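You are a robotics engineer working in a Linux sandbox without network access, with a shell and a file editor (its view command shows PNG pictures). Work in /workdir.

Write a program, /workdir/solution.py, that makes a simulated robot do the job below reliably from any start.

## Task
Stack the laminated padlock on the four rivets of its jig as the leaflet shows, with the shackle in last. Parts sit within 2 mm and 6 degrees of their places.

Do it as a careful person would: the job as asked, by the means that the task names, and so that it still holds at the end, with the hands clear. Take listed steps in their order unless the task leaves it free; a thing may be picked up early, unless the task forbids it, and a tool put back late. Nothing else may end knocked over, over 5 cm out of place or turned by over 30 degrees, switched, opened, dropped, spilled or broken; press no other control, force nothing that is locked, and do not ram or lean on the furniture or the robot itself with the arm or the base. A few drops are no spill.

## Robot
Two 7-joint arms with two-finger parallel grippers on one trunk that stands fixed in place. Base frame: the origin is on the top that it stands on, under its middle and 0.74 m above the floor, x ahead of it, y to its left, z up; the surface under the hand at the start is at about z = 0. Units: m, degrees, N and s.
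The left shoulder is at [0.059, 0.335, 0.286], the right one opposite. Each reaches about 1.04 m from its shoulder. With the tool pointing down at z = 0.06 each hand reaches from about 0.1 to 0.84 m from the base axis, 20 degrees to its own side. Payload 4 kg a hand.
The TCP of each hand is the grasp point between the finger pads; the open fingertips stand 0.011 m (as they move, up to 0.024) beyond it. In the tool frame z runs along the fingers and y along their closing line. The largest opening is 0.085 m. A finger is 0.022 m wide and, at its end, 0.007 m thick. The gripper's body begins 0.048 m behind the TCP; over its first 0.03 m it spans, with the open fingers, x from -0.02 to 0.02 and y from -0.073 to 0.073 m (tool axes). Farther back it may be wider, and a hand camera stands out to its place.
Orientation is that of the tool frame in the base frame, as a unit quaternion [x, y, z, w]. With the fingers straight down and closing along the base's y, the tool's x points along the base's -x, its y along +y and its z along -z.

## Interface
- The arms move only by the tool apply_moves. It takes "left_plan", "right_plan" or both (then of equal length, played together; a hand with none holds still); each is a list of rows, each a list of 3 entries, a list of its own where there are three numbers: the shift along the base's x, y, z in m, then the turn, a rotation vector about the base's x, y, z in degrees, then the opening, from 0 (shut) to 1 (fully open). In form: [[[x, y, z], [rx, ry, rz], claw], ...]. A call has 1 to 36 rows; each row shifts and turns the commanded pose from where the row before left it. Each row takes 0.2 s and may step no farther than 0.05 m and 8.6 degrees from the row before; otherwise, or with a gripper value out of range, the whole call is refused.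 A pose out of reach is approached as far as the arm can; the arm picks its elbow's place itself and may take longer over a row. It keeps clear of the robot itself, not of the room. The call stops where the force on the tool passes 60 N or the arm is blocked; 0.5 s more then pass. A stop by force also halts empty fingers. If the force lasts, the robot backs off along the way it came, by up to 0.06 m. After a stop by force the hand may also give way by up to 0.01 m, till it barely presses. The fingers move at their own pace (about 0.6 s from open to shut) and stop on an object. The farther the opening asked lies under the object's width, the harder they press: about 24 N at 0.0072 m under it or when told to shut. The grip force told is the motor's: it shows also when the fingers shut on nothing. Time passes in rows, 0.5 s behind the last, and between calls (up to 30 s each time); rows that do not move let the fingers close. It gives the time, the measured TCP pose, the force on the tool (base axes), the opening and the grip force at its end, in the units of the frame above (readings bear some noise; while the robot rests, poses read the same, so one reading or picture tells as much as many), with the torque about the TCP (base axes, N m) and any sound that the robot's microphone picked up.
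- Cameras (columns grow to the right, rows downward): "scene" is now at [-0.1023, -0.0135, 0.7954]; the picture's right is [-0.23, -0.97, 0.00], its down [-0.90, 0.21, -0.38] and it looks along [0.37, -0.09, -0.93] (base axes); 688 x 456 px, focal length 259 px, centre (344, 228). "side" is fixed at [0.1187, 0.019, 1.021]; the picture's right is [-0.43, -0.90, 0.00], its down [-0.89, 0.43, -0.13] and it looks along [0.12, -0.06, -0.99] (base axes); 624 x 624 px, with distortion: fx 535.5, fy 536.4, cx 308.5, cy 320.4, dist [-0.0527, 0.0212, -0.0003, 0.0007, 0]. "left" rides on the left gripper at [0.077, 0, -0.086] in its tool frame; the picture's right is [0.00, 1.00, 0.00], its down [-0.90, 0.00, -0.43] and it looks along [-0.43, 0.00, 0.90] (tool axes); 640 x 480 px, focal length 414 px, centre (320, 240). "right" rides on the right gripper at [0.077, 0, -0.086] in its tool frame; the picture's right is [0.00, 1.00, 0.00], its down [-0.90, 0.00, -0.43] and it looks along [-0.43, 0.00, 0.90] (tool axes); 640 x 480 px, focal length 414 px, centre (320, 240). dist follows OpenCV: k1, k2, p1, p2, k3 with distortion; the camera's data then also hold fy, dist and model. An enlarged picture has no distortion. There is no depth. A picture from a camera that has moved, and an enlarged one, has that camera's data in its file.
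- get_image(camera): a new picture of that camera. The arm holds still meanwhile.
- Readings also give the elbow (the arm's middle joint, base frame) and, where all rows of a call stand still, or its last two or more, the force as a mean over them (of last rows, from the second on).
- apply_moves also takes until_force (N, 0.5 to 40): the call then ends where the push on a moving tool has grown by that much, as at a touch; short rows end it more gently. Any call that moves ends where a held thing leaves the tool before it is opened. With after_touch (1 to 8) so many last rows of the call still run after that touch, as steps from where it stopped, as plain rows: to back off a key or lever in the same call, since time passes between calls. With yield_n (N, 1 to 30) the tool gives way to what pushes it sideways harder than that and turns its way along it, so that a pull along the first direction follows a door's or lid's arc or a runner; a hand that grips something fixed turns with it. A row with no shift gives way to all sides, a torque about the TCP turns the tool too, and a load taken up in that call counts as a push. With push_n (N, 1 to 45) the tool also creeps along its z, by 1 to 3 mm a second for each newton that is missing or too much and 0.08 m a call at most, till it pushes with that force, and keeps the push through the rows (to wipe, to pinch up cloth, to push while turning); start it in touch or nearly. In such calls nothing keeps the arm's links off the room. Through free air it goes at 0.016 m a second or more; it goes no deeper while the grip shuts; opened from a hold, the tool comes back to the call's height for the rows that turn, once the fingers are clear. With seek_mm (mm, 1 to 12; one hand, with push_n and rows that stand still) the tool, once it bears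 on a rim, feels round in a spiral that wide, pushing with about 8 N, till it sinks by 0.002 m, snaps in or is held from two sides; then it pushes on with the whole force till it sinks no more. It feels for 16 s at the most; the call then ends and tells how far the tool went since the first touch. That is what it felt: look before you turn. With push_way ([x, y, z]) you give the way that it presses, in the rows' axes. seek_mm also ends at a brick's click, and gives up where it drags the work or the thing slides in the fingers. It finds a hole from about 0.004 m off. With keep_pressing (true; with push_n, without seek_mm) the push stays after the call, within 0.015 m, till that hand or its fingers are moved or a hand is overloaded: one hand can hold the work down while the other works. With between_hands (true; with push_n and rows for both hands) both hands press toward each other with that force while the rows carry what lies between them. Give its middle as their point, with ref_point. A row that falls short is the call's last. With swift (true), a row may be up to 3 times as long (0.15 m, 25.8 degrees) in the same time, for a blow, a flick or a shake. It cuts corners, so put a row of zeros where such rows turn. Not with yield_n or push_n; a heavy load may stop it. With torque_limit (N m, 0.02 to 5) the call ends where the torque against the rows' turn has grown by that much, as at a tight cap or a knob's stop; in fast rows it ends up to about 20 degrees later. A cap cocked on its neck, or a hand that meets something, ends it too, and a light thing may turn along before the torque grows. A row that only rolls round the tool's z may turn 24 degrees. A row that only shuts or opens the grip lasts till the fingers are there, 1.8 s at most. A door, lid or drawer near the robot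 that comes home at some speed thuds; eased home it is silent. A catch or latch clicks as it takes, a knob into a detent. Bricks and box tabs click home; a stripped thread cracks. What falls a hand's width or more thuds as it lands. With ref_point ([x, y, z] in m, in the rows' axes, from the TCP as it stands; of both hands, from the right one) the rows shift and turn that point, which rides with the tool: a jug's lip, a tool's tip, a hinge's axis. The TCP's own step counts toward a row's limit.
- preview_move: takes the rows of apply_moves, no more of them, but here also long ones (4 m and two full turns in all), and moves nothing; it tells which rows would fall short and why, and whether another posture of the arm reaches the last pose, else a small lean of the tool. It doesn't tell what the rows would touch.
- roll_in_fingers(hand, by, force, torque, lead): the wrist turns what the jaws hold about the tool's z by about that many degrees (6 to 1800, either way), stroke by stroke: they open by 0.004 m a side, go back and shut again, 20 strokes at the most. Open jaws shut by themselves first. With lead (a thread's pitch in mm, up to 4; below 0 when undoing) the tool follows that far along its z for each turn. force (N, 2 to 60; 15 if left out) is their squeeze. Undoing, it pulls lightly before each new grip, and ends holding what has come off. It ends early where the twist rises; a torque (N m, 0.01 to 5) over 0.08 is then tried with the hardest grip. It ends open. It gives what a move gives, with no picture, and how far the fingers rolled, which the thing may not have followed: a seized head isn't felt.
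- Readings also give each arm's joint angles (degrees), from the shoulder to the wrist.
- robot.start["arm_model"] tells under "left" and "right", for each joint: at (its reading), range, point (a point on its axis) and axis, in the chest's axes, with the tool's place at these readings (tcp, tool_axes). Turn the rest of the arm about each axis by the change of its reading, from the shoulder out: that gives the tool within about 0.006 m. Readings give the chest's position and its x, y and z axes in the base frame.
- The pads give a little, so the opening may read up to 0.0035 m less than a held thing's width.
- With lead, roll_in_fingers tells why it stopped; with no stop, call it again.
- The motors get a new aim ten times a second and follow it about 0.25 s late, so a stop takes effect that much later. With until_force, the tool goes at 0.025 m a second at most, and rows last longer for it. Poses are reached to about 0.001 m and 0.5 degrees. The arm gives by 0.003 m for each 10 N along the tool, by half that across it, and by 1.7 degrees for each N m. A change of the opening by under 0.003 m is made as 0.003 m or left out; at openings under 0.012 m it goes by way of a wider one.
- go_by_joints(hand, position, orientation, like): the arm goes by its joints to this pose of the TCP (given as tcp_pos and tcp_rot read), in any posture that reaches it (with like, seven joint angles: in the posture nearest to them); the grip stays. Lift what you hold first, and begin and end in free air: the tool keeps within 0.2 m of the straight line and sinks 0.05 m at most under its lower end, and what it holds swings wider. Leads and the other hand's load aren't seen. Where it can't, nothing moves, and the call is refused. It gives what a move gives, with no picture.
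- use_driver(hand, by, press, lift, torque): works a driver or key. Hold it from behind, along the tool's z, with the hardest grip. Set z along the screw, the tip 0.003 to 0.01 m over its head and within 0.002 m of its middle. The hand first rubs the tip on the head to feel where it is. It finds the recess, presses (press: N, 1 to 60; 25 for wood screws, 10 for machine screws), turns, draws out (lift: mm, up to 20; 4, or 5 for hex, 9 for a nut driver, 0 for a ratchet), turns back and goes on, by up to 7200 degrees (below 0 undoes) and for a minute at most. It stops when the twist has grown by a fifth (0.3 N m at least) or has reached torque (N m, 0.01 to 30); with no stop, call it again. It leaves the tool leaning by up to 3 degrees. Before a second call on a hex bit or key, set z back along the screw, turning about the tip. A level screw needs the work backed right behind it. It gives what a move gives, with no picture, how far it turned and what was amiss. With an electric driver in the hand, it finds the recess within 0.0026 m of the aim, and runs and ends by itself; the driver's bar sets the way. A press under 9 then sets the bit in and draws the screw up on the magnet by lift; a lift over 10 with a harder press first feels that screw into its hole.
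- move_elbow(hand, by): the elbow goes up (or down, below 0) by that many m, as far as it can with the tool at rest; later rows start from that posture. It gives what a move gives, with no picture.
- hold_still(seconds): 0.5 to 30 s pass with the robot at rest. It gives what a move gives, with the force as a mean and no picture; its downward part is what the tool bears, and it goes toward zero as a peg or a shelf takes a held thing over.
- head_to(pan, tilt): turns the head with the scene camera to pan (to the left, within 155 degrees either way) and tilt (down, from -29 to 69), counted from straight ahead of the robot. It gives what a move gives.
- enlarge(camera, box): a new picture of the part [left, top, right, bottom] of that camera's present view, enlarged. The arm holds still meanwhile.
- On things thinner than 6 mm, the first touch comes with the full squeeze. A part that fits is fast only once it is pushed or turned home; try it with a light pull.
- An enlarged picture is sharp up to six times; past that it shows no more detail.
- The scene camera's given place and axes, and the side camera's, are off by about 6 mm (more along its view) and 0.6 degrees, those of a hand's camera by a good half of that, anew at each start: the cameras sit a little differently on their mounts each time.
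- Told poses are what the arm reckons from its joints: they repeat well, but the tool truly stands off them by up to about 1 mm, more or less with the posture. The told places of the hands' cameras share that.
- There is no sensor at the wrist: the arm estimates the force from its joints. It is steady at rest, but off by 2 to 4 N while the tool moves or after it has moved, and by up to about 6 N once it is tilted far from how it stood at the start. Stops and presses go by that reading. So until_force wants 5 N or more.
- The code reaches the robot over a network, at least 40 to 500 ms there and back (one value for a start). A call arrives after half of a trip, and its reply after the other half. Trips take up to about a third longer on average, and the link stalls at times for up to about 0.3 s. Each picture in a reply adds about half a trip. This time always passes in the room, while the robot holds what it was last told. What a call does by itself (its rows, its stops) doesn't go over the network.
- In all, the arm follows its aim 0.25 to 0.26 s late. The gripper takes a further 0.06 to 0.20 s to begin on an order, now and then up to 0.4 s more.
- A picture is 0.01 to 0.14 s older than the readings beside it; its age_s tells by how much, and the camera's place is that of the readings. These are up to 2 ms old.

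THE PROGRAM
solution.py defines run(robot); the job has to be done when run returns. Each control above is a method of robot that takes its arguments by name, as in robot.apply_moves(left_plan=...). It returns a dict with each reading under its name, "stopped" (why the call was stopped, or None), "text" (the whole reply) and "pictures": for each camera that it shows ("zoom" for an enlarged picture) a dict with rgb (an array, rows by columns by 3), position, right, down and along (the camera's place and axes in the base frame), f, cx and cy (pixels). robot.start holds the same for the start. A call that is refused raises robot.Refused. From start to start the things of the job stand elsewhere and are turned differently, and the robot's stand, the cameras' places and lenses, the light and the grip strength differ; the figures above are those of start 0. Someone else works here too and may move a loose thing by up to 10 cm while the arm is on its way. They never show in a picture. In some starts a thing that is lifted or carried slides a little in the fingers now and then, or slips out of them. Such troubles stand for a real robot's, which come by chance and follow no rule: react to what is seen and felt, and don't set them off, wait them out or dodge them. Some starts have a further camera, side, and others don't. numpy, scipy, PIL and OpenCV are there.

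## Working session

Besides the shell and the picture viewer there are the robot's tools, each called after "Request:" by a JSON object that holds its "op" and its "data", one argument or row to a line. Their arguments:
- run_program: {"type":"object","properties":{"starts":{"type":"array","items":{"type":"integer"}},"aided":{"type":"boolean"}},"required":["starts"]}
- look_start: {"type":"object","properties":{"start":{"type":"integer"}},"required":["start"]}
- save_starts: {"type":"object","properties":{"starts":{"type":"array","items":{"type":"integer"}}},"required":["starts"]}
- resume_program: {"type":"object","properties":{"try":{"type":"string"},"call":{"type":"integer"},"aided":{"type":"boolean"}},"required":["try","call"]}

Start 0 reads:
clock: 0.0
left_tcp_pos: [0.5382, 0.204, 0.2436]
left_tcp_rot: [0.0, 1.0, 0.0, 0.001]
left_ft_force: [0.1, -0.4, -0.3]
left_ft_torque: [0.04, 0.02, 0.03]
left_opening: 0.0851
left_grip_force: 0.0
left_joint angles: [-12.6, 36.1, -48.1, 80.1, 27.0, 75.5, 143.3]
left_elbow: [0.2969, 0.3912, 0.6279]
right_tcp_pos: [0.5005, -0.2119, 0.3001]
right_tcp_rot: [0.0, 1.0, 0.001, 0.001]
right_ft_force: [-0.1, -0.2, -0.1]
right_ft_torque: [0.03, -0.04, 0.01]
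right_opening: 0.0851
right_grip_force: 0.0
right_joint angles: [-21.2, 32.8, -62.2, 80.7, 28.9, 83.3, 139.7]
right_elbow: [0.265, -0.4189, 0.6421]
chest position: [0.0, -0.0001, 0.2859]
chest axes: [[1.0, 0.0004, 0.0], [-0.0004, 1.0, 0.0], [0.0, 0.0, 1.0]]
head pan, tilt: [-13.1, 67.9]
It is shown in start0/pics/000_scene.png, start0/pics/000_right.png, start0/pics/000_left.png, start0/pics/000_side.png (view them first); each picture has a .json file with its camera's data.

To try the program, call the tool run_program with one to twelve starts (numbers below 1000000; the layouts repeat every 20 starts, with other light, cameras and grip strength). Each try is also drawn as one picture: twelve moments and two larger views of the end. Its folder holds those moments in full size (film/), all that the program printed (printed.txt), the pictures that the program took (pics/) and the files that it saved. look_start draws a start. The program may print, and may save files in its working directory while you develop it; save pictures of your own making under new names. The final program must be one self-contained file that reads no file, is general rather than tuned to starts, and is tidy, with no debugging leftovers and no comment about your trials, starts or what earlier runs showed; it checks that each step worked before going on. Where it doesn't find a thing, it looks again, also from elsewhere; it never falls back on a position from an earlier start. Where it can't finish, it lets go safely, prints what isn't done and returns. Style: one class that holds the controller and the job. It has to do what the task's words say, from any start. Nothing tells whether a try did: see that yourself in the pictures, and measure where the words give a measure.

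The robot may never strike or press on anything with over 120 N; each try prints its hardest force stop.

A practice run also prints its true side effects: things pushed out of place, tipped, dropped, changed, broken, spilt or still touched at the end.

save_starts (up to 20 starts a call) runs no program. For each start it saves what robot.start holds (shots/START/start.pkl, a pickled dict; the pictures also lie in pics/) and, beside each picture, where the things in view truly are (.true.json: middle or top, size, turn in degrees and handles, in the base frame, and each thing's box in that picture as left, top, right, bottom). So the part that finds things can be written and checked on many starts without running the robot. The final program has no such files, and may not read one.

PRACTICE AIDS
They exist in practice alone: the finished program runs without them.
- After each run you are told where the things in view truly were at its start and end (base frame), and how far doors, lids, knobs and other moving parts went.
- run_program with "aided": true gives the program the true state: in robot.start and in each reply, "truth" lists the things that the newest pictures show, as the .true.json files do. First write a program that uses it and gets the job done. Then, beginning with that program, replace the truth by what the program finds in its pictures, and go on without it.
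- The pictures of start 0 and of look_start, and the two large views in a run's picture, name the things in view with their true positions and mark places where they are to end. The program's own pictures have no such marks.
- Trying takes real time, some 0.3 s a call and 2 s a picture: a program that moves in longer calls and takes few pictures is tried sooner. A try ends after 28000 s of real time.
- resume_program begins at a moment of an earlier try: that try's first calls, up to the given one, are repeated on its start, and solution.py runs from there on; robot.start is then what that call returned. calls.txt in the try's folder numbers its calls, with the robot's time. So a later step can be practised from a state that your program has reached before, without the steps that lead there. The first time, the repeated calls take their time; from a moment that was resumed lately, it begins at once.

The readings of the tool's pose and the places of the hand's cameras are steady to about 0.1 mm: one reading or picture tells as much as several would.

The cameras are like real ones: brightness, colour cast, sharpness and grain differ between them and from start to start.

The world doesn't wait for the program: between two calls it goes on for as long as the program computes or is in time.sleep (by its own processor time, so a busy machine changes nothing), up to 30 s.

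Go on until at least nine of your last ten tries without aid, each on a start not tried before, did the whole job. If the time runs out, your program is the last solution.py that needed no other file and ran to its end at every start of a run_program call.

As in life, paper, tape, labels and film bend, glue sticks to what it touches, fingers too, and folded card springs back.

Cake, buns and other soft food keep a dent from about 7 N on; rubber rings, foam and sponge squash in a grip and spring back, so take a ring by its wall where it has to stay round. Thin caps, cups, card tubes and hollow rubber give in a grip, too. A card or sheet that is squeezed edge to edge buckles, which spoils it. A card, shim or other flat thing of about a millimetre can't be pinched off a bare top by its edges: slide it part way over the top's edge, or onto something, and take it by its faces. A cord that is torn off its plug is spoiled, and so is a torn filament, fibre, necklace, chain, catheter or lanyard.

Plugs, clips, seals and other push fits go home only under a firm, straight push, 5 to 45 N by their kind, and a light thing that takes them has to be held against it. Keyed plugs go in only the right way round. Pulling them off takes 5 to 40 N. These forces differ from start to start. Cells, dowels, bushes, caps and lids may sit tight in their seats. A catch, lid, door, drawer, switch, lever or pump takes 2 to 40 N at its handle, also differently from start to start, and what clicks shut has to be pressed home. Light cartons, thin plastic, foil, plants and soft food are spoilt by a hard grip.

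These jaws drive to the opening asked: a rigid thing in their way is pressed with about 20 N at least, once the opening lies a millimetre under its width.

```bash
cd /workdir; ls -laR . | head -50; cat start0/pics/*.json; nproc; free -g; python3 -c "import cv2, scipy, numpy; print(cv2.__version__, scipy.__version__, numpy.__version__)"
```

```text
.:
total 16
drwxr-xr-x  4 agent agent 4096 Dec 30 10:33 .
drwxr-xr-x 22 root  root  4096 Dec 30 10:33 ..
drwxr-xr-x  2 agent agent 4096 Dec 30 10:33 pics
drwxr-xr-x  3 agent agent 4096 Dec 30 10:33 start0

./pics:
total 8
drwxr-xr-x 2 agent agent 4096 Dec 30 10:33 .
drwxr-xr-x 4 agent agent 4096 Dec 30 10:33 ..

./start0:
total 12
drwxr-xr-x 3 agent agent 4096 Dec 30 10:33 .
drwxr-xr-x 4 agent agent 4096 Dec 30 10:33 ..
drwxr-xr-x 2 agent agent 4096 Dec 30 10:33 pics

./start0/pics:
total 1928
drwxr-xr-x 2 agent agent   4096 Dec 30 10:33 .
drwxr-xr-x 3 agent agent   4096 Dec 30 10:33 ..
-rw-r--r-- 1 agent agent    193 Jan  1  1970 000_left.json
-rw-r--r-- 1 agent agent 446903 Jan  1  1970 000_left.png
-rw-r--r-- 1 agent agent    196 Jan  1  1970 000_right.json
-rw-r--r-- 1 agent agent 410007 Jan  1  1970 000_right.png
-rw-r--r-- 1 agent agent    200 Jan  1  1970 000_scene.json
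-rw-r--r-- 1 agent agent 488863 Jan  1  1970 000_scene.png
-rw-r--r-- 1 agent agent    274 Jan  1  1970 000_side.json
-rw-r--r-- 1 agent agent 591686 Jan  1  1970 000_side.png
{"position": [0.4615, 0.2039, 0.3291], "right": [-0.001, 1.0, -0.0005], "down": [0.9019, 0.0011, 0.4319], "along": [0.4319, -0.0, -0.9019], "f": 414.5, "cx": 320.0, "cy": 240.0, "age_s": 0.023}{"position": [0.4238, -0.2117, 0.3859], "right": [0.0004, 1.0, 0.0005], "down": [0.9018, -0.0006, 0.4322], "along": [0.4322, 0.0002, -0.9018], "f": 414.5, "cx": 320.0, "cy": 240.0, "age_s": 0.045}{"position": [-0.1023, -0.0135, 0.7954], "right": [-0.2261, -0.9741, 0.0], "down": [-0.9023, 0.2094, -0.3768], "along": [0.367, -0.0852, -0.9263], "f": 259.2, "cx": 344.0, "cy": 228.0, "age_s": 0.028}{"position": [0.1187, 0.019, 1.021], "right": [-0.4335, -0.9012, 0.0], "down": [-0.893, 0.4296, -0.1342], "along": [0.1209, -0.0582, -0.991], "f": 535.5, "cx": 308.5, "cy": 320.4, "fy": 536.4, "dist": [-0.0527, 0.0212, -0.0003, 0.0007, 0], "model": "radial", "age_s": 0.068}2
               total        used        free      shared  buff/cache   available
Mem:               3           0           3           0           0           3
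Swap:              0           0           0
4.12.0 1.16.1 2.3.5
```

View /workdir/start0/pics/000_scene.png

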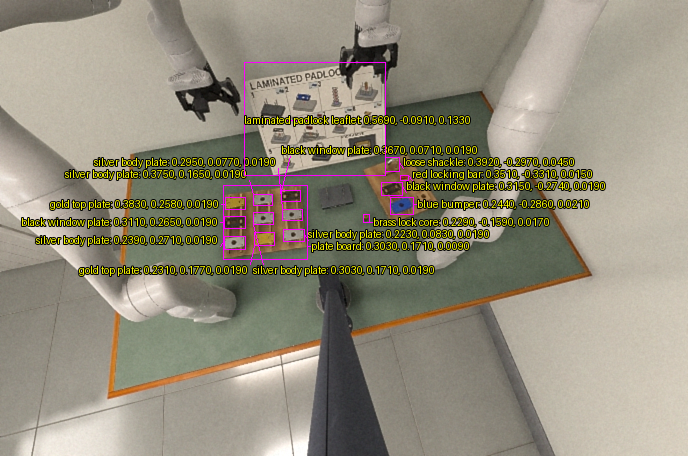

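View /workdir/start0/pics/000_right.png

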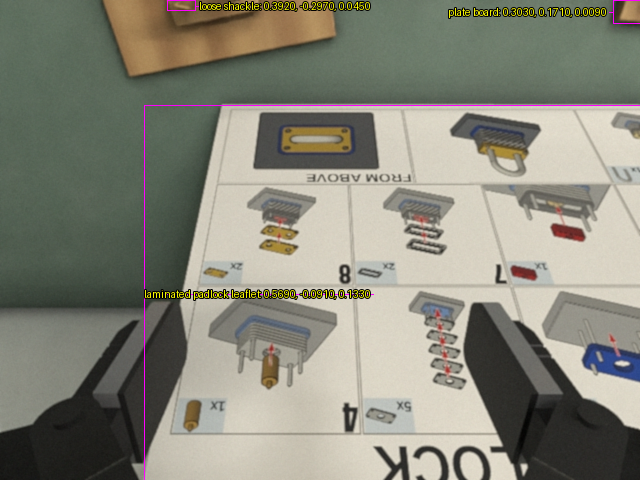

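View /workdir/start0/pics/000_left.png

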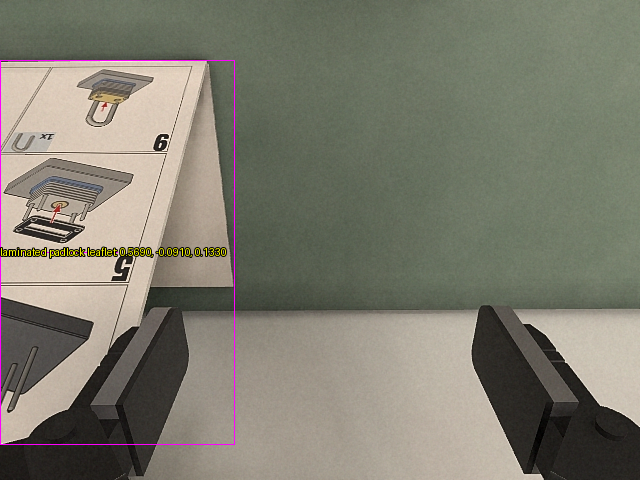

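View /workdir/start0/pics/000_side.png

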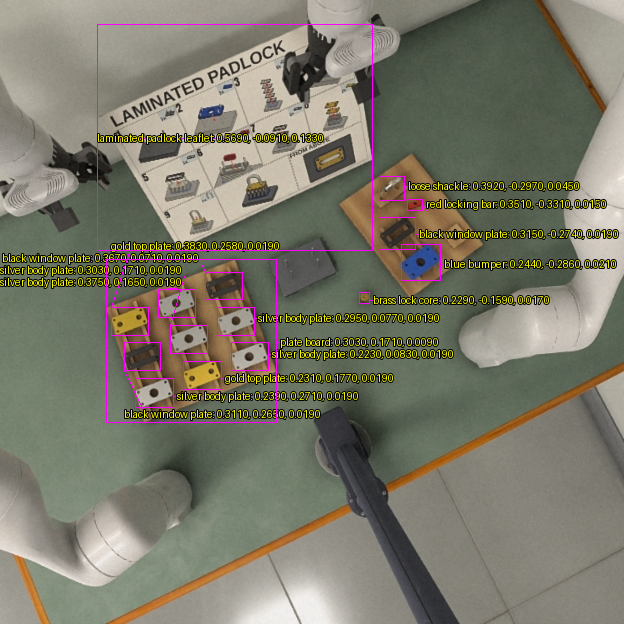

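Request:
{"op": "save_starts", "data": {
  "starts": [0,1,2,3,4,5,6,7,8,9,10,11,12,13,14,15,16,17,18,19]
}}

```text
shots/0: start.pkl, pics/000_scene.true.json, pics/000_right.true.json, pics/000_left.true.json, pics/000_side.true.json
shots/1: start.pkl, pics/000_scene.true.json, pics/000_right.true.json, pics/000_left.true.json, pics/000_side.true.json
shots/2: start.pkl, pics/000_scene.true.json, pics/000_right.true.json, pics/000_left.true.json, pics/000_side.true.json
shots/3: start.pkl, pics/000_scene.true.json, pics/000_right.true.json, pics/000_left.true.json, pics/000_side.true.json
shots/4: start.pkl, pics/000_scene.true.json, pics/000_right.true.json, pics/000_left.true.json, pics/000_side.true.json
shots/5: start.pkl, pics/000_scene.true.json, pics/000_right.true.json, pics/000_left.true.json, pics/000_side.true.json
shots/6: start.pkl, pics/000_scene.true.json, pics/000_right.true.json, pics/000_left.true.json, pics/000_side.true.json
shots/7: start.pkl, pics/000_scene.true.json, pics/000_right.true.json, pics/000_left.true.json, pics/000_side.true.json
shots/8: start.pkl, pics/000_scene.true.json, pics/000_right.true.json, pics/000_left.true.json, pics/000_side.true.json
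shots/9: start.pkl, pics/000_scene.true.json, pics/000_right.true.json, pics/000_left.true.json, pics/000_side.true.json
shots/10: start.pkl, pics/000_scene.true.json, pics/000_right.true.json, pics/000_left.true.json, pics/000_side.true.json
shots/11: start.pkl, pics/000_scene.true.json, pics/000_right.true.json, pics/000_left.true.json, pics/000_side.true.json
shots/12: start.pkl, pics/000_scene.true.json, pics/000_right.true.json, pics/000_left.true.json, pics/000_side.true.json
shots/13: start.pkl, pics/000_scene.true.json, pics/000_right.true.json, pics/000_left.true.json, pics/000_side.true.json
shots/14: start.pkl, pics/000_scene.true.json, pics/000_right.true.json, pics/000_left.true.json, pics/000_side.true.json
shots/15: start.pkl, pics/000_scene.true.json, pics/000_right.true.json, pics/000_left.true.json, pics/000_side.true.json
shots/16: start.pkl, pics/000_scene.true.json, pics/000_right.true.json, pics/000_left.true.json, pics/000_side.true.json
shots/17: start.pkl, pics/000_scene.true.json, pics/000_right.true.json, pics/000_left.true.json, pics/000_side.true.json
shots/18: start.pkl, pics/000_scene.true.json, pics/000_right.true.json, pics/000_left.true.json, pics/000_side.true.json
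shots/19: start.pkl, pics/000_scene.true.json, pics/000_right.true.json, pics/000_left.true.json, pics/000_side.true.json
```

```bash
cd /workdir; ls -R shots | head -40; cat shots/0/pics/*side*.true.json
```

```text
shots:
0
1
10
11
12
13
14
15
16
17
18
19
2
3
4
5
6
7
8
9

shots/0:
pics
start.pkl

shots/0/pics:
000_left.json
000_left.png
000_left.true.json
000_right.json
000_right.png
000_right.true.json
000_scene.json
000_scene.png
000_scene.true.json
000_side.json
000_side.png
000_side.true.json

{"time_s": 0.0, "things": [{"name": "blue bumper", "centre": [0.244, -0.286, 0.021], "size": [0.07, 0.04, 0.007], "yaw": -80.0, "tilt": 0, "foot_top_z": [0.017, 0.024], "box": [401, 244, 440, 280]}, {"name": "silver body plate", "centre": [0.223, 0.083, 0.019], "size": [0.064, 0.034, 0.004], "yaw": -95.0, "tilt": 0, "foot_top_z": [0.017, 0.021], "box": [231, 342, 268, 370]}, {"name": "silver body plate", "centre": [0.375, 0.165, 0.019], "size": [0.064, 0.034, 0.004], "yaw": -95.0, "tilt": 0, "foot_top_z": [0.017, 0.021], "box": [158, 289, 195, 317]}, {"name": "silver body plate", "centre": [0.239, 0.271, 0.019], "size": [0.064, 0.034, 0.004], "yaw": -95.0, "tilt": 0, "foot_top_z": [0.017, 0.021], "box": [135, 378, 173, 407]}, {"name": "silver body plate", "centre": [0.295, 0.077, 0.019], "size": [0.064, 0.034, 0.004], "yaw": -95.0, "tilt": 0, "foot_top_z": [0.017, 0.021], "box": [217, 307, 254, 335]}, {"name": "silver body plate", "centre": [0.303, 0.171, 0.019], "size": [0.064, 0.034, 0.004], "yaw": -95.0, "tilt": 0, "foot_top_z": [0.017, 0.021], "box": [170, 325, 207, 353]}, {"name": "black window plate", "centre": [0.367, 0.071, 0.019], "size": [0.064, 0.034, 0.004], "yaw": -95.0, "tilt": 0, "foot_top_z": [0.017, 0.021], "box": [205, 272, 242, 299]}, {"name": "black window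 plate", "centre": [0.311, 0.265, 0.019], "size": [0.064, 0.034, 0.004], "yaw": -95.0, "tilt": 0, "foot_top_z": [0.017, 0.021], "box": [124, 342, 160, 370]}, {"name": "black window plate", "centre": [0.315, -0.274, 0.019], "size": [0.064, 0.034, 0.004], "yaw": -80.0, "tilt": 0, "foot_top_z": [0.017, 0.021], "box": [379, 217, 415, 249]}, {"name": "gold top plate", "centre": [0.231, 0.177, 0.019], "size": [0.064, 0.034, 0.004], "yaw": -95.0, "tilt": 0, "foot_top_z": [0.017, 0.021], "box": [183, 361, 221, 389]}, {"name": "gold top plate", "centre": [0.383, 0.258, 0.019], "size": [0.064, 0.034, 0.004], "yaw": -95.0, "tilt": 0, "foot_top_z": [0.017, 0.021], "box": [111, 307, 148, 335]}, {"name": "brass lock core", "centre": [0.229, -0.159, 0.017], "size": [0.016, 0.016, 0.034], "yaw": 17.0, "tilt": 0, "foot_top_z": [0.0, 0.034], "box": [359, 292, 369, 303]}, {"name": "red locking bar", "centre": [0.351, -0.331, 0.015], "size": [0.027, 0.011, 0.012], "yaw": 85.0, "tilt": 0, "foot_top_z": [0.009, 0.021], "box": [407, 199, 422, 210]}, {"name": "loose shackle", "centre": [0.392, -0.297, 0.045], "size": [0.05, 0.01, 0.073], "yaw": -80.0, "tilt": 0, "foot_top_z": [0.009, 0.082], "box": [379, 176, 404, 200]}, {"name": "laminated padlock leaflet", "centre": [0.569, -0.091, 0.133], "size": [0.42, 0.193, 0.265], "yaw": -90.0, "tilt": 0, "foot_top_z": [0.0, 0.265], "box": [97, 24, 372, 250]}, {"name": "plate board", "centre": [0.303, 0.171, 0.009], "size": [0.264, 0.23, 0.017], "yaw": -95.0, "tilt": 0, "foot_top_z": [0.0, 0.017], "box": [106, 259, 276, 422]}]}
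```

```bash
cd /workdir; cat > dump.py <<'EOF'
import json,glob,pickle
for s in range(20):
    th={}
    for f in glob.glob(f'shots/{s}/pics/*.true.json'):
        for t in json.load(open(f))['things']:
            th[(t['name'],tuple(t['centre']))]=t
    st=pickle.load(open(f'shots/{s}/start.pkl','rb'))
    print('==',s, st['left_tcp_pos'],st['right_tcp_pos'],st['chest position'], st['head pan, tilt'])
    for k,t in sorted(th.items()):
        print('  ',t['name'],t['centre'],t['size'],t['yaw'],t['tilt'],t['foot_top_z'], {k:v for k,v in t.items() if k not in('name','centre','size','yaw','tilt','foot_top_z','box')})
EOF
python3 dump.py | head -150; python3 -c "
import pickle
st=pickle.load(open('/workdir/shots/0/start.pkl','rb'))
for k,v in st.items():
    if k!='pictures': print(k,v)
print({k:{a:(b.shape if hasattr(b,'shape') else b) for a,b in v.items()} for k,v in st['pictures'].items()})
"
```

```text
== 0 [0.5382, 0.204, 0.2436] [0.5005, -0.2119, 0.3001] [0.0, -0.0001, 0.2859] [-13.1, 67.9]
   black window plate [0.311, 0.265, 0.019] [0.064, 0.034, 0.004] -95.0 0 [0.017, 0.021] {}
   black window plate [0.315, -0.274, 0.019] [0.064, 0.034, 0.004] -80.0 0 [0.017, 0.021] {}
   black window plate [0.367, 0.071, 0.019] [0.064, 0.034, 0.004] -95.0 0 [0.017, 0.021] {}
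   blue bumper [0.244, -0.286, 0.021] [0.07, 0.04, 0.007] -80.0 0 [0.017, 0.024] {}
   brass lock core [0.229, -0.159, 0.017] [0.016, 0.016, 0.034] 17.0 0 [0.0, 0.034] {}
   gold top plate [0.231, 0.177, 0.019] [0.064, 0.034, 0.004] -95.0 0 [0.017, 0.021] {}
   gold top plate [0.383, 0.258, 0.019] [0.064, 0.034, 0.004] -95.0 0 [0.017, 0.021] {}
   laminated padlock leaflet [0.569, -0.091, 0.133] [0.42, 0.193, 0.265] -90.0 0 [0.0, 0.265] {}
   loose shackle [0.392, -0.297, 0.045] [0.05, 0.01, 0.073] -80.0 0 [0.009, 0.082] {}
   plate board [0.303, 0.171, 0.009] [0.264, 0.23, 0.017] -95.0 0 [0.0, 0.017] {}
   red locking bar [0.351, -0.331, 0.015] [0.027, 0.011, 0.012] 85.0 0 [0.009, 0.021] {}
   silver body plate [0.223, 0.083, 0.019] [0.064, 0.034, 0.004] -95.0 0 [0.017, 0.021] {}
   silver body plate [0.239, 0.271, 0.019] [0.064, 0.034, 0.004] -95.0 0 [0.017, 0.021] {}
   silver body plate [0.295, 0.077, 0.019] [0.064, 0.034, 0.004] -95.0 0 [0.017, 0.021] {}
   silver body plate [0.303, 0.171, 0.019] [0.064, 0.034, 0.004] -95.0 0 [0.017, 0.021] {}
   silver body plate [0.375, 0.165, 0.019] [0.064, 0.034, 0.004] -95.0 0 [0.017, 0.021] {}
stopped None
text clock: 0.0
left_tcp_pos: [0.5382, 0.204, 0.2436]
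left_tcp_rot: [0.0, 1.0, 0.0, 0.001]
left_ft_force: [0.1, -0.4, -0.3]
left_ft_torque: [0.04, 0.02, 0.03]
left_opening: 0.0851
left_grip_force: 0.0
left_joint angles: [-12.6, 36.1, -48.1, 80.1, 27.0, 75.5, 143.3]
left_elbow: [0.2969, 0.3912, 0.6279]
right_tcp_pos: [0.5005, -0.2119, 0.3001]
right_tcp_rot: [0.0, 1.0, 0.001, 0.001]
right_ft_force: [-0.1, -0.2, -0.1]
right_ft_torque: [0.03, -0.04, 0.01]
right_opening: 0.0851
right_grip_force: 0.0
right_joint angles: [-21.2, 32.8, -62.2, 80.7, 28.9, 83.3, 139.7]
right_elbow: [0.265, -0.4189, 0.6421]
chest position: [0.0, -0.0001, 0.2859]
chest axes: [[1.0, 0.0004, 0.0], [-0.0004, 1.0, 0.0], [0.0, 0.0, 1.0]]
head pan, tilt: [-13.1, 67.9]
clock 0.0
left_tcp_pos [0.5382, 0.204, 0.2436]
left_tcp_rot [0.0, 1.0, 0.0, 0.001]
left_ft_force [0.1, -0.4, -0.3]
left_ft_torque [0.04, 0.02, 0.03]
left_opening 0.0851
left_grip_force 0.0
left_joint angles [-12.6, 36.1, -48.1, 80.1, 27.0, 75.5, 143.3]
left_elbow [0.2969, 0.3912, 0.6279]
right_tcp_pos [0.5005, -0.2119, 0.3001]
right_tcp_rot [0.0, 1.0, 0.001, 0.001]
right_ft_force [-0.1, -0.2, -0.1]
right_ft_torque [0.03, -0.04, 0.01]
right_opening 0.0851
right_grip_force 0.0
right_joint angles [-21.2, 32.8, -62.2, 80.7, 28.9, 83.3, 139.7]
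right_elbow [0.265, -0.4189, 0.6421]
chest position [0.0, -0.0001, 0.2859]
chest axes [[1.0, 0.0004, 0.0], [-0.0004, 1.0, 0.0], [0.0, 0.0, 1.0]]
head pan, tilt [-13.1, 67.9]
arm_model {'left': {'at': [-12.62, 36.13, -48.14, 80.12, 26.99, 75.53, 143.35], 'range': [[-175.0, 175.0], [-126.0, 126.0], [-175.0, 175.0], [2.0, 145.0], [-175.0, 175.0], [-117.0, 117.0], [-175.0, 175.0]], 'point': [[0.06, 0.33, -0.1283], [0.0588, 0.3352, 0.0], [0.1785, 0.3686, 0.17], [0.2967, 0.3907, 0.3427], [0.4559, 0.2652, 0.2936], [0.5381, 0.2039, 0.2672], [0.5382, 0.2037, 0.0998]], 'axis': [[0.0, 0.0, -1.0], [-0.2185, 0.9758, 0.0], [0.5754, 0.1288, 0.8077], [0.4412, 0.7826, -0.4391], [0.7772, -0.5779, -0.249], [0.5968, 0.8024, 0.0005], [0.0011, -0.0002, -1.0]], 'slides': [False, False, False, False, False, False, False], 'tcp': [0.5383, 0.2037, -0.0423], 'tool_axes': [[-1.0, -0.0002, -0.0011], [-0.0002, 1.0, -0.0002], [0.0011, -0.0002, -1.0]]}, 'right': {'at': [-21.2, 32.84, -62.15, 80.7, 28.88, 83.34, 139.7], 'range': [[-175.0, 175.0], [-126.0, 126.0], [-175.0, 175.0], [2.0, 145.0], [-175.0, 175.0], [-117.0, 117.0], [-175.0, 175.0]], 'point': [[0.06, -0.33, -0.1283], [0.0581, -0.335, 0.0], [0.1621, -0.3822, 0.1768], [0.2651, -0.419, 0.3566], [0.4199, -0.2807, 0.3359], [0.5001, -0.2126, 0.3238], [0.5003, -0.2123, 0.1563]], 'axis': [[0.0, 0.0, 1.0], [0.3616, 0.9323, 0.0], [-0.5056, 0.1961, -0.8402], [-0.5237, 0.7041, 0.4795], [-0.7583, -0.6418, 0.1141], [-0.6461, 0.7633, -0.0004], [-0.0017, -0.0009, 1.0]], 'slides': [False, False, False, False, False, False, False], 'tcp': [0.5005, -0.2122, 0.0143], 'tool_axes': [[-1.0, 0.001, -0.0017], [0.001, 1.0, 0.0009], [0.0017, 0.0009, -1.0]]}}
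{'scene': {'position': (3,), 'right': (3,), 'down': (3,), 'along': (3,), 'f': 259.2, 'cx': 344.0, 'cy': 228.0, 'age_s': 0.028, 'rgb': (456, 688, 3)}, 'right': {'position': (3,), 'right': (3,), 'down': (3,), 'along': (3,), 'f': 414.5, 'cx': 320.0, 'cy': 240.0, 'age_s': 0.045, 'rgb': (480, 640, 3)}, 'left': {'position': (3,), 'right': (3,), 'down': (3,), 'along': (3,), 'f': 414.5, 'cx': 320.0, 'cy': 240.0, 'age_s': 0.023, 'rgb': (480, 640, 3)}, 'side': {'position': (3,), 'right': (3,), 'down': (3,), 'along': (3,), 'f': 535.5, 'cx': 308.5, 'cy': 320.4, 'fy': 536.4, 'dist': (5,), 'model': 'radial', 'age_s': 0.068, 'rgb': (624, 624, 3)}}Traceback (most recent call last):
  File "/workdir/dump.py", line 8, in <module>
    print('==',s, st['left_tcp_pos'],st['right_tcp_pos'],st['chest position'], st['head pan, tilt'])
                                                                               ~~^^^^^^^^^^^^^^^^^^
KeyError: 'head pan, tilt'
```

```bash
cd /workdir; python3 -c "
import cv2,numpy as np
ims=[cv2.imread(f'shots/{s}/pics/000_side.png') for s in range(20)]
for k in range(4):
    sub=ims[k*6:k*6+6]
    while len(sub)<6: sub.append(np.zeros_like(ims[0]))
    sub=[cv2.resize(i,(624,624)) for i in sub]
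    cv2.imwrite(f'pics/side_{k}.png',np.vstack([np.hstack(sub[:3]),np.hstack(sub[3:])]))
"
```

```text
(no output)
```

```bash
cd /workdir; sed -i "s/st\['head pan, tilt'\]/st.get('head pan, tilt'), list(st['pictures'])/" dump.py; python3 dump.py | grep -v "body plate\|window plate\|top plate"; python3 -c "
import pickle
st=pickle.load(open('/workdir/shots/1/start.pkl','rb'));print(st['text'])"
```

```text
== 0 [0.5382, 0.204, 0.2436] [0.5005, -0.2119, 0.3001] [0.0, -0.0001, 0.2859] [-13.1, 67.9] ['scene', 'right', 'left', 'side']
   blue bumper [0.244, -0.286, 0.021] [0.07, 0.04, 0.007] -80.0 0 [0.017, 0.024] {}
   brass lock core [0.229, -0.159, 0.017] [0.016, 0.016, 0.034] 17.0 0 [0.0, 0.034] {}
   laminated padlock leaflet [0.569, -0.091, 0.133] [0.42, 0.193, 0.265] -90.0 0 [0.0, 0.265] {}
   loose shackle [0.392, -0.297, 0.045] [0.05, 0.01, 0.073] -80.0 0 [0.009, 0.082] {}
   plate board [0.303, 0.171, 0.009] [0.264, 0.23, 0.017] -95.0 0 [0.0, 0.017] {}
   red locking bar [0.351, -0.331, 0.015] [0.027, 0.011, 0.012] 85.0 0 [0.009, 0.021] {}
== 1 [0.4176, 0.1908, 0.2941] [0.438, -0.1396, 0.3056] [-0.0001, -0.0001, 0.2858] None ['scene', 'right', 'left', 'side']
   blue bumper [0.173, -0.219, 0.021] [0.07, 0.04, 0.007] -83.0 0 [0.017, 0.024] {}
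   brass lock core [0.368, -0.304, 0.026] [0.016, 0.016, 0.034] 44.0 0 [0.009, 0.043] {}
   laminated padlock leaflet [0.524, 0.009, 0.133] [0.42, 0.193, 0.265] -90.0 0 [0.0, 0.265] {}
   loose shackle [0.321, -0.237, 0.045] [0.05, 0.01, 0.073] -83.0 0 [0.009, 0.082] {}
   plate board [0.248, 0.221, 0.009] [0.264, 0.23, 0.017] -93.0 0 [0.0, 0.017] {}
   red locking bar [0.289, -0.284, 0.015] [0.027, 0.011, 0.012] 132.0 0 [0.009, 0.021] {}
== 2 [0.4734, 0.267, 0.3219] [0.4961, -0.2229, 0.2518] [0.0001, -0.0003, 0.2858] None ['scene', 'right', 'left', 'side']
   blue bumper [0.172, -0.218, 0.021] [0.07, 0.04, 0.007] -78.0 0 [0.017, 0.024] {}
   brass lock core [0.182, -0.024, 0.017] [0.016, 0.016, 0.034] -130.0 0 [0.0, 0.034] {}
   laminated padlock leaflet [0.511, -0.086, 0.133] [0.42, 0.193, 0.265] -90.0 0 [0.0, 0.265] {}
   loose shackle [0.321, -0.223, 0.045] [0.05, 0.01, 0.073] -78.0 0 [0.009, 0.082] {}
   padlock parts board [0.25, -0.238, 0.012] [0.18, 0.23, 0.023] -78.0 0 [0.0, 0.023] {}
   red locking bar [0.276, -0.262, 0.015] [0.027, 0.011, 0.012] 112.0 0 [0.009, 0.021] {}
== 3 [0.4702, 0.2724, 0.3483] [0.4332, -0.1539, 0.331] [-0.0, 0.0001, 0.2858] None ['scene', 'right', 'left', 'side']
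   blue bumper [0.182, -0.236, 0.021] [0.07, 0.04, 0.007] -77.0 0 [0.017, 0.024] {}
   brass lock core [0.153, -0.081, 0.017] [0.016, 0.016, 0.034] -12.0 0 [0.0, 0.034] {}
   laminated padlock leaflet [0.53, -0.062, 0.133] [0.42, 0.193, 0.265] -89.0 0 [0.0, 0.265] {}
   loose shackle [0.33, -0.239, 0.045] [0.05, 0.01, 0.073] -77.0 0 [0.009, 0.082] {}
   red locking bar [0.258, -0.299, 0.015] [0.027, 0.011, 0.012] -68.0 0 [0.009, 0.021] {}
   rivet jig [0.285, -0.03, 0.034] [0.11, 0.076, 0.068] -90.0 0 [0.0, 0.068] {}
== 4 [0.3771, 0.2628, 0.3152] [0.455, -0.0663, 0.2622] [-0.0001, -0.0001, 0.2857] None ['scene', 'right', 'left', 'side']
   blue bumper [0.233, -0.141, 0.021] [0.07, 0.04, 0.007] -93.0 0 [0.017, 0.024] {}
   brass lock core [0.202, -0.264, 0.026] [0.016, 0.016, 0.034] 86.0 0 [0.009, 0.043] {}
   laminated padlock leaflet [0.569, 0.035, 0.133] [0.42, 0.193, 0.265] -92.0 0 [0.0, 0.265] {}
   loose shackle [0.374, -0.185, 0.045] [0.05, 0.01, 0.073] -93.0 0 [0.009, 0.082] {}
   red locking bar [0.3, -0.233, 0.015] [0.027, 0.011, 0.012] -93.0 0 [0.009, 0.021] {}
   rivet jig [0.335, 0.02, 0.034] [0.11, 0.076, 0.068] -90.0 0 [0.0, 0.068] {}
== 5 [0.5427, 0.0222, 0.3365] [0.3713, -0.2715, 0.3479] [0.0, 0.0001, 0.2858] None ['scene', 'right', 'left', 'side']
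   blue bumper [0.23, -0.321, 0.021] [0.07, 0.04, 0.007] -89.0 0 [0.017, 0.024] {}
   brass lock core [0.454, -0.465, 0.017] [0.016, 0.016, 0.034] 62.0 0 [0.0, 0.034] {}
   laminated padlock leaflet [0.564, -0.089, 0.133] [0.42, 0.193, 0.265] -86.0 0 [0.0, 0.265] {}
   loose shackle [0.375, -0.353, 0.045] [0.05, 0.01, 0.073] -89.0 0 [0.009, 0.082] {}
   padlock parts board [0.303, -0.355, 0.012] [0.18, 0.23, 0.023] -89.0 0 [0.0, 0.023] {}
   red locking bar [0.265, -0.402, 0.015] [0.027, 0.011, 0.012] -79.0 0 [0.009, 0.021] {}
== 6 [0.4204, 0.1864, 0.256] [0.4309, -0.1605, 0.327] [-0.0001, -0.0001, 0.2857] None ['scene', 'right', 'left', 'side']
   blue bumper [0.291, -0.223, 0.021] [0.07, 0.04, 0.007] -93.0 0 [0.017, 0.024] {}
   brass lock core [0.249, -0.078, 0.017] [0.016, 0.016, 0.034] -32.0 0 [0.0, 0.034] {}
   laminated padlock leaflet [0.623, -0.045, 0.133] [0.42, 0.193, 0.265] -91.0 0 [0.0, 0.265] {}
   loose shackle [0.433, -0.266, 0.045] [0.05, 0.01, 0.073] -93.0 0 [0.009, 0.082] {}
   plate board [0.345, 0.236, 0.009] [0.264, 0.23, 0.017] -78.0 0 [0.0, 0.017] {}
   red locking bar [0.39, -0.297, 0.015] [0.027, 0.011, 0.012] -135.0 0 [0.009, 0.021] {}
== 7 [0.4304, 0.1638, 0.2779] [0.4644, -0.2829, 0.2698] [-0.0, 0.0001, 0.2857] None ['scene', 'right', 'left', 'side']
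   blue bumper [0.228, -0.247, 0.021] [0.07, 0.04, 0.007] -88.0 0 [0.017, 0.024] {}
   brass lock core [0.221, -0.398, 0.017] [0.016, 0.016, 0.034] 13.0 0 [0.0, 0.034] {}
   laminated padlock leaflet [0.575, -0.115, 0.133] [0.42, 0.193, 0.265] -91.0 0 [0.0, 0.265] {}
   loose shackle [0.373, -0.277, 0.045] [0.05, 0.01, 0.073] -88.0 0 [0.009, 0.082] {}
   plate board [0.303, 0.175, 0.009] [0.264, 0.23, 0.017] -103.0 0 [0.0, 0.017] {}
   red locking bar [0.348, -0.302, 0.015] [0.027, 0.011, 0.012] -80.0 0 [0.009, 0.021] {}
== 8 [0.5386, 0.2807, 0.2748] [0.4469, -0.1066, 0.2937] [-0.0001, 0.0, 0.2859] None ['scene', 'right', 'left', 'side']
   blue bumper [0.186, -0.213, 0.021] [0.07, 0.04, 0.007] -95.0 0 [0.017, 0.024] {}
   brass lock core [0.168, -0.003, 0.017] [0.016, 0.016, 0.034] -55.0 0 [0.0, 0.034] {}
   laminated padlock leaflet [0.532, -0.044, 0.133] [0.42, 0.193, 0.265] -90.0 0 [0.0, 0.265] {}
   loose shackle [0.327, -0.261, 0.045] [0.05, 0.01, 0.073] -95.0 0 [0.009, 0.082] {}
   red locking bar [0.292, -0.303, 0.015] [0.027, 0.011, 0.012] -114.0 0 [0.009, 0.021] {}
   rivet jig [0.285, -0.03, 0.034] [0.11, 0.076, 0.068] -90.0 0 [0.0, 0.068] {}
== 9 [0.4775, 0.2597, 0.2481] [0.4319, -0.1574, 0.2516] [0.0, -0.0001, 0.2858] None ['scene', 'right', 'left', 'side']
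   blue bumper [0.183, -0.209, 0.021] [0.07, 0.04, 0.007] -90.0 0 [0.017, 0.024] {}
   brass lock core [0.196, -0.089, 0.017] [0.016, 0.016, 0.034] 48.0 0 [0.0, 0.034] {}
   laminated padlock leaflet [0.497, 0.024, 0.133] [0.42, 0.193, 0.265] -87.0 0 [0.0, 0.265] {}
   loose shackle [0.327, -0.245, 0.045] [0.05, 0.01, 0.073] -90.0 0 [0.009, 0.082] {}
   red locking bar [0.255, -0.297, 0.015] [0.027, 0.011, 0.012] -90.0 0 [0.009, 0.021] {}
   rivet jig [0.285, -0.03, 0.034] [0.11, 0.076, 0.068] -90.0 0 [0.0, 0.068] {}
== 10 [0.4923, 0.3002, 0.3038] [0.4384, -0.1383, 0.3442] [0.0001, -0.0, 0.2859] None ['scene', 'right', 'left', 'side']
   blue bumper [0.192, -0.188, 0.021] [0.07, 0.04, 0.007] -94.0 0 [0.017, 0.024] {}
   brass lock core [0.221, -0.444, 0.017] [0.016, 0.016, 0.034] 10.0 0 [0.0, 0.034] {}
   laminated padlock leaflet [0.509, -0.08, 0.133] [0.42, 0.193, 0.265] -88.0 0 [0.0, 0.265] {}
   loose shackle [0.333, -0.234, 0.045] [0.05, 0.01, 0.073] -94.0 0 [0.009, 0.082] {}
   red locking bar [0.221, -0.286, 0.015] [0.027, 0.011, 0.012] -116.0 0 [0.009, 0.021] {}
   rivet jig [0.285, -0.03, 0.034] [0.11, 0.076, 0.068] -90.0 0 [0.0, 0.068] {}
== 11 [0.4744, 0.2646, 0.2563] [0.4326, -0.1563, 0.2908] [-0.0001, -0.0001, 0.2857] None ['scene', 'right', 'left', 'side']
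   blue bumper [0.175, -0.239, 0.021] [0.07, 0.04, 0.007] -81.0 0 [0.017, 0.024] {}
   brass lock core [0.366, -0.12, 0.017] [0.016, 0.016, 0.034] 4.0 0 [0.0, 0.034] {}
   laminated padlock leaflet [0.518, -0.068, 0.133] [0.42, 0.193, 0.265] -93.0 0 [0.0, 0.265] {}
   loose shackle [0.323, -0.253, 0.045] [0.05, 0.01, 0.073] -81.0 0 [0.009, 0.082] {}
   plate board [0.261, 0.195, 0.009] [0.264, 0.23, 0.017] -81.0 0 [0.0, 0.017] {}
   red locking bar [0.262, -0.285, 0.015] [0.027, 0.011, 0.012] -170.0 0 [0.009, 0.021] {}
== 12 [0.4652, 0.2811, 0.292] [0.4347, -0.1491, 0.3071] [0.0, 0.0, 0.286] None ['scene', 'right', 'left', 'side']
   blue bumper [0.179, -0.217, 0.021] [0.07, 0.04, 0.007] -93.0 0 [0.017, 0.024] {}
   brass lock core [0.212, -0.008, 0.017] [0.016, 0.016, 0.034] -36.0 0 [0.0, 0.034] {}
   laminated padlock leaflet [0.506, -0.006, 0.133] [0.42, 0.193, 0.265] -89.0 0 [0.0, 0.265] {}
   loose shackle [0.321, -0.26, 0.045] [0.05, 0.01, 0.073] -93.0 0 [0.009, 0.082] {}
   red locking bar [0.233, -0.301, 0.015] [0.027, 0.011, 0.012] -84.0 0 [0.009, 0.021] {}
   rivet jig [0.285, -0.03, 0.034] [0.11, 0.076, 0.068] -90.0 0 [0.0, 0.068] {}
== 13 [0.4266, 0.1737, 0.2693] [0.4227, -0.1814, 0.3265] [0.0001, 0.0001, 0.2858] None ['scene', 'right', 'left', 'side']
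   blue bumper [0.178, -0.205, 0.021] [0.07, 0.04, 0.007] -89.0 0 [0.017, 0.024] {}
   brass lock core [0.356, -0.103, 0.017] [0.016, 0.016, 0.034] -93.0 0 [0.0, 0.034] {}
   laminated padlock leaflet [0.511, 0.004, 0.133] [0.42, 0.193, 0.265] -95.0 0 [0.0, 0.265] {}
   loose shackle [0.323, -0.239, 0.045] [0.05, 0.01, 0.073] -89.0 0 [0.009, 0.082] {}
   plate board [0.249, 0.214, 0.009] [0.264, 0.23, 0.017] -84.0 0 [0.0, 0.017] {}
   red locking bar [0.271, -0.297, 0.015] [0.027, 0.011, 0.012] 46.0 0 [0.009, 0.021] {}
== 14 [0.4825, 0.2505, 0.3422] [0.5233, -0.2681, 0.2541] [0.0001, -0.0, 0.2857] None ['scene', 'right', 'left', 'side']
   blue bumper [0.185, -0.205, 0.021] [0.07, 0.04, 0.007] -87.0 0 [0.017, 0.024] {}
   brass lock core [0.4, -0.111, 0.017] [0.016, 0.016, 0.034] -164.0 0 [0.0, 0.034] {}
   laminated padlock leaflet [0.531, -0.048, 0.133] [0.42, 0.193, 0.265] -91.0 0 [0.0, 0.265] {}
   loose shackle [0.331, -0.233, 0.045] [0.05, 0.01, 0.073] -87.0 0 [0.009, 0.082] {}
   padlock parts board [0.259, -0.237, 0.012] [0.18, 0.23, 0.023] -87.0 0 [0.0, 0.023] {}
   red locking bar [0.309, -0.284, 0.015] [0.027, 0.011, 0.012] 95.0 0 [0.009, 0.021] {}
== 15 [0.5215, 0.1524, 0.2436] [0.4255, -0.1743, 0.3092] [-0.0001, 0.0, 0.286] None ['scene', 'right', 'left', 'side']
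   blue bumper [0.222, -0.253, 0.021] [0.07, 0.04, 0.007] -86.0 0 [0.017, 0.024] {}
   brass lock core [0.541, -0.374, 0.017] [0.016, 0.016, 0.034] 41.0 0 [0.0, 0.034] {}
   laminated padlock leaflet [0.555, -0.09, 0.133] [0.42, 0.193, 0.265] -90.0 0 [0.0, 0.265] {}
   loose shackle [0.368, -0.28, 0.045] [0.05, 0.01, 0.073] -86.0 0 [0.009, 0.082] {}
   plate board [0.299, 0.17, 0.009] [0.264, 0.23, 0.017] -99.0 0 [0.0, 0.017] {}
   red locking bar [0.305, -0.305, 0.015] [0.027, 0.011, 0.012] -1.0 0 [0.009, 0.021] {}
== 16 [0.4794, 0.2555, 0.2612] [0.4337, -0.1514, 0.2983] [0.0, 0.0, 0.2857] None ['scene', 'right', 'left', 'side']
   blue bumper [0.187, -0.213, 0.021] [0.07, 0.04, 0.007] -88.0 0 [0.017, 0.024] {}
   brass lock core [0.37, -0.188, 0.026] [0.016, 0.016, 0.034] 151.0 0 [0.009, 0.043] {}
   laminated padlock leaflet [0.514, -0.046, 0.133] [0.42, 0.193, 0.265] -89.0 0 [0.0, 0.265] {}
   loose shackle [0.332, -0.243, 0.045] [0.05, 0.01, 0.073] -88.0 0 [0.009, 0.082] {}
   plate board [0.263, 0.191, 0.009] [0.264, 0.23, 0.017] -95.0 0 [0.0, 0.017] {}
   red locking bar [0.263, -0.298, 0.015] [0.027, 0.011, 0.012] -88.0 0 [0.009, 0.021] {}
== 17 [0.4305, 0.1622, 0.2719] [0.4278, -0.1686, 0.3333] [0.0, 0.0, 0.2856] None ['scene', 'right', 'left', 'side']
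   blue bumper [0.285, -0.223, 0.021] [0.07, 0.04, 0.007] -88.0 0 [0.017, 0.024] {}
   brass lock core [0.414, -0.124, 0.017] [0.016, 0.016, 0.034] 102.0 0 [0.0, 0.034] {}
   laminated padlock leaflet [0.615, 0.005, 0.133] [0.42, 0.193, 0.265] -85.0 0 [0.0, 0.265] {}
   loose shackle [0.43, -0.255, 0.045] [0.05, 0.01, 0.073] -88.0 0 [0.009, 0.082] {}
   plate board [0.348, 0.177, 0.009] [0.264, 0.23, 0.017] -91.0 0 [0.0, 0.017] {}
   red locking bar [0.354, -0.292, 0.015] [0.027, 0.011, 0.012] -124.0 0 [0.009, 0.021] {}
== 18 [0.5418, 0.0385, 0.3366] [0.4472, -0.4389, 0.2609] [-0.0, 0.0, 0.2859] None ['scene', 'right', 'left', 'side']
   blue bumper [0.182, -0.314, 0.021] [0.07, 0.04, 0.007] -88.0 0 [0.017, 0.024] {}
   brass lock core [0.436, -0.43, 0.017] [0.016, 0.016, 0.034] 130.0 0 [0.0, 0.034] {}
   laminated padlock leaflet [0.521, -0.131, 0.133] [0.42, 0.193, 0.265] -88.0 0 [0.0, 0.265] {}
   loose shackle [0.327, -0.343, 0.045] [0.05, 0.01, 0.073] -88.0 0 [0.009, 0.082] {}
   padlock parts board [0.255, -0.346, 0.012] [0.18, 0.23, 0.023] -88.0 0 [0.0, 0.023] {}
   red locking bar [0.257, -0.398, 0.015] [0.027, 0.011, 0.012] -88.0 0 [0.009, 0.021] {}
== 19 [0.4077, 0.2119, 0.3158] [0.5002, -0.2127, 0.2521] [-0.0, -0.0001, 0.2857] None ['scene', 'right', 'left', 'side']
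   blue bumper [0.182, -0.19, 0.021] [0.07, 0.04, 0.007] -96.0 0 [0.017, 0.024] {}
   brass lock core [0.34, -0.358, 0.008] [0.016, 0.016, 0.034] -8.0 90 [-0.003, 0.019] {}
   laminated padlock leaflet [0.52, -0.035, 0.133] [0.42, 0.193, 0.265] -92.0 0 [0.0, 0.265] {}
   loose shackle [0.322, -0.24, 0.045] [0.05, 0.01, 0.073] -96.0 0 [0.009, 0.082] {}
   plate board [0.257, 0.212, 0.009] [0.264, 0.23, 0.017] -92.0 0 [0.0, 0.017] {}
   red locking bar [0.245, -0.285, 0.015] [0.027, 0.011, 0.012] -96.0 0 [0.009, 0.021] {}
clock: 0.0
left_tcp_pos: [0.4176, 0.1908, 0.2941]
left_tcp_rot: [0.001, 1.0, 0.001, 0.001]
left_ft_force: [0.3, 0.0, 0.2]
left_ft_torque: [-0.02, 0.05, 0.01]
left_opening: 0.0851
left_grip_force: 0.1
left_joint angles: [-11.7, 15.9, -42.5, 94.9, 11.2, 73.5, 147.3]
left_elbow: [0.1671, 0.3588, 0.692]
right_tcp_pos: [0.438, -0.1396, 0.3056]
right_tcp_rot: [-0.001, 1.0, 0.001, 0.001]
right_ft_force: [0.1, 0.1, 0.0]
right_ft_torque: [-0.02, 0.0, 0.01]
right_opening: 0.0851
right_grip_force: 0.0
right_joint angles: [-1.8, 20.8, -40.3, 86.6, 13.6, 77.6, 140.4]
right_elbow: [0.2049, -0.3409, 0.681]
chest position: [-0.0001, -0.0001, 0.2858]
chest axes: [[1.0, 0.0004, 0.0], [-0.0004, 1.0, 0.0], [0.0, 0.0, 1.0]]
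```

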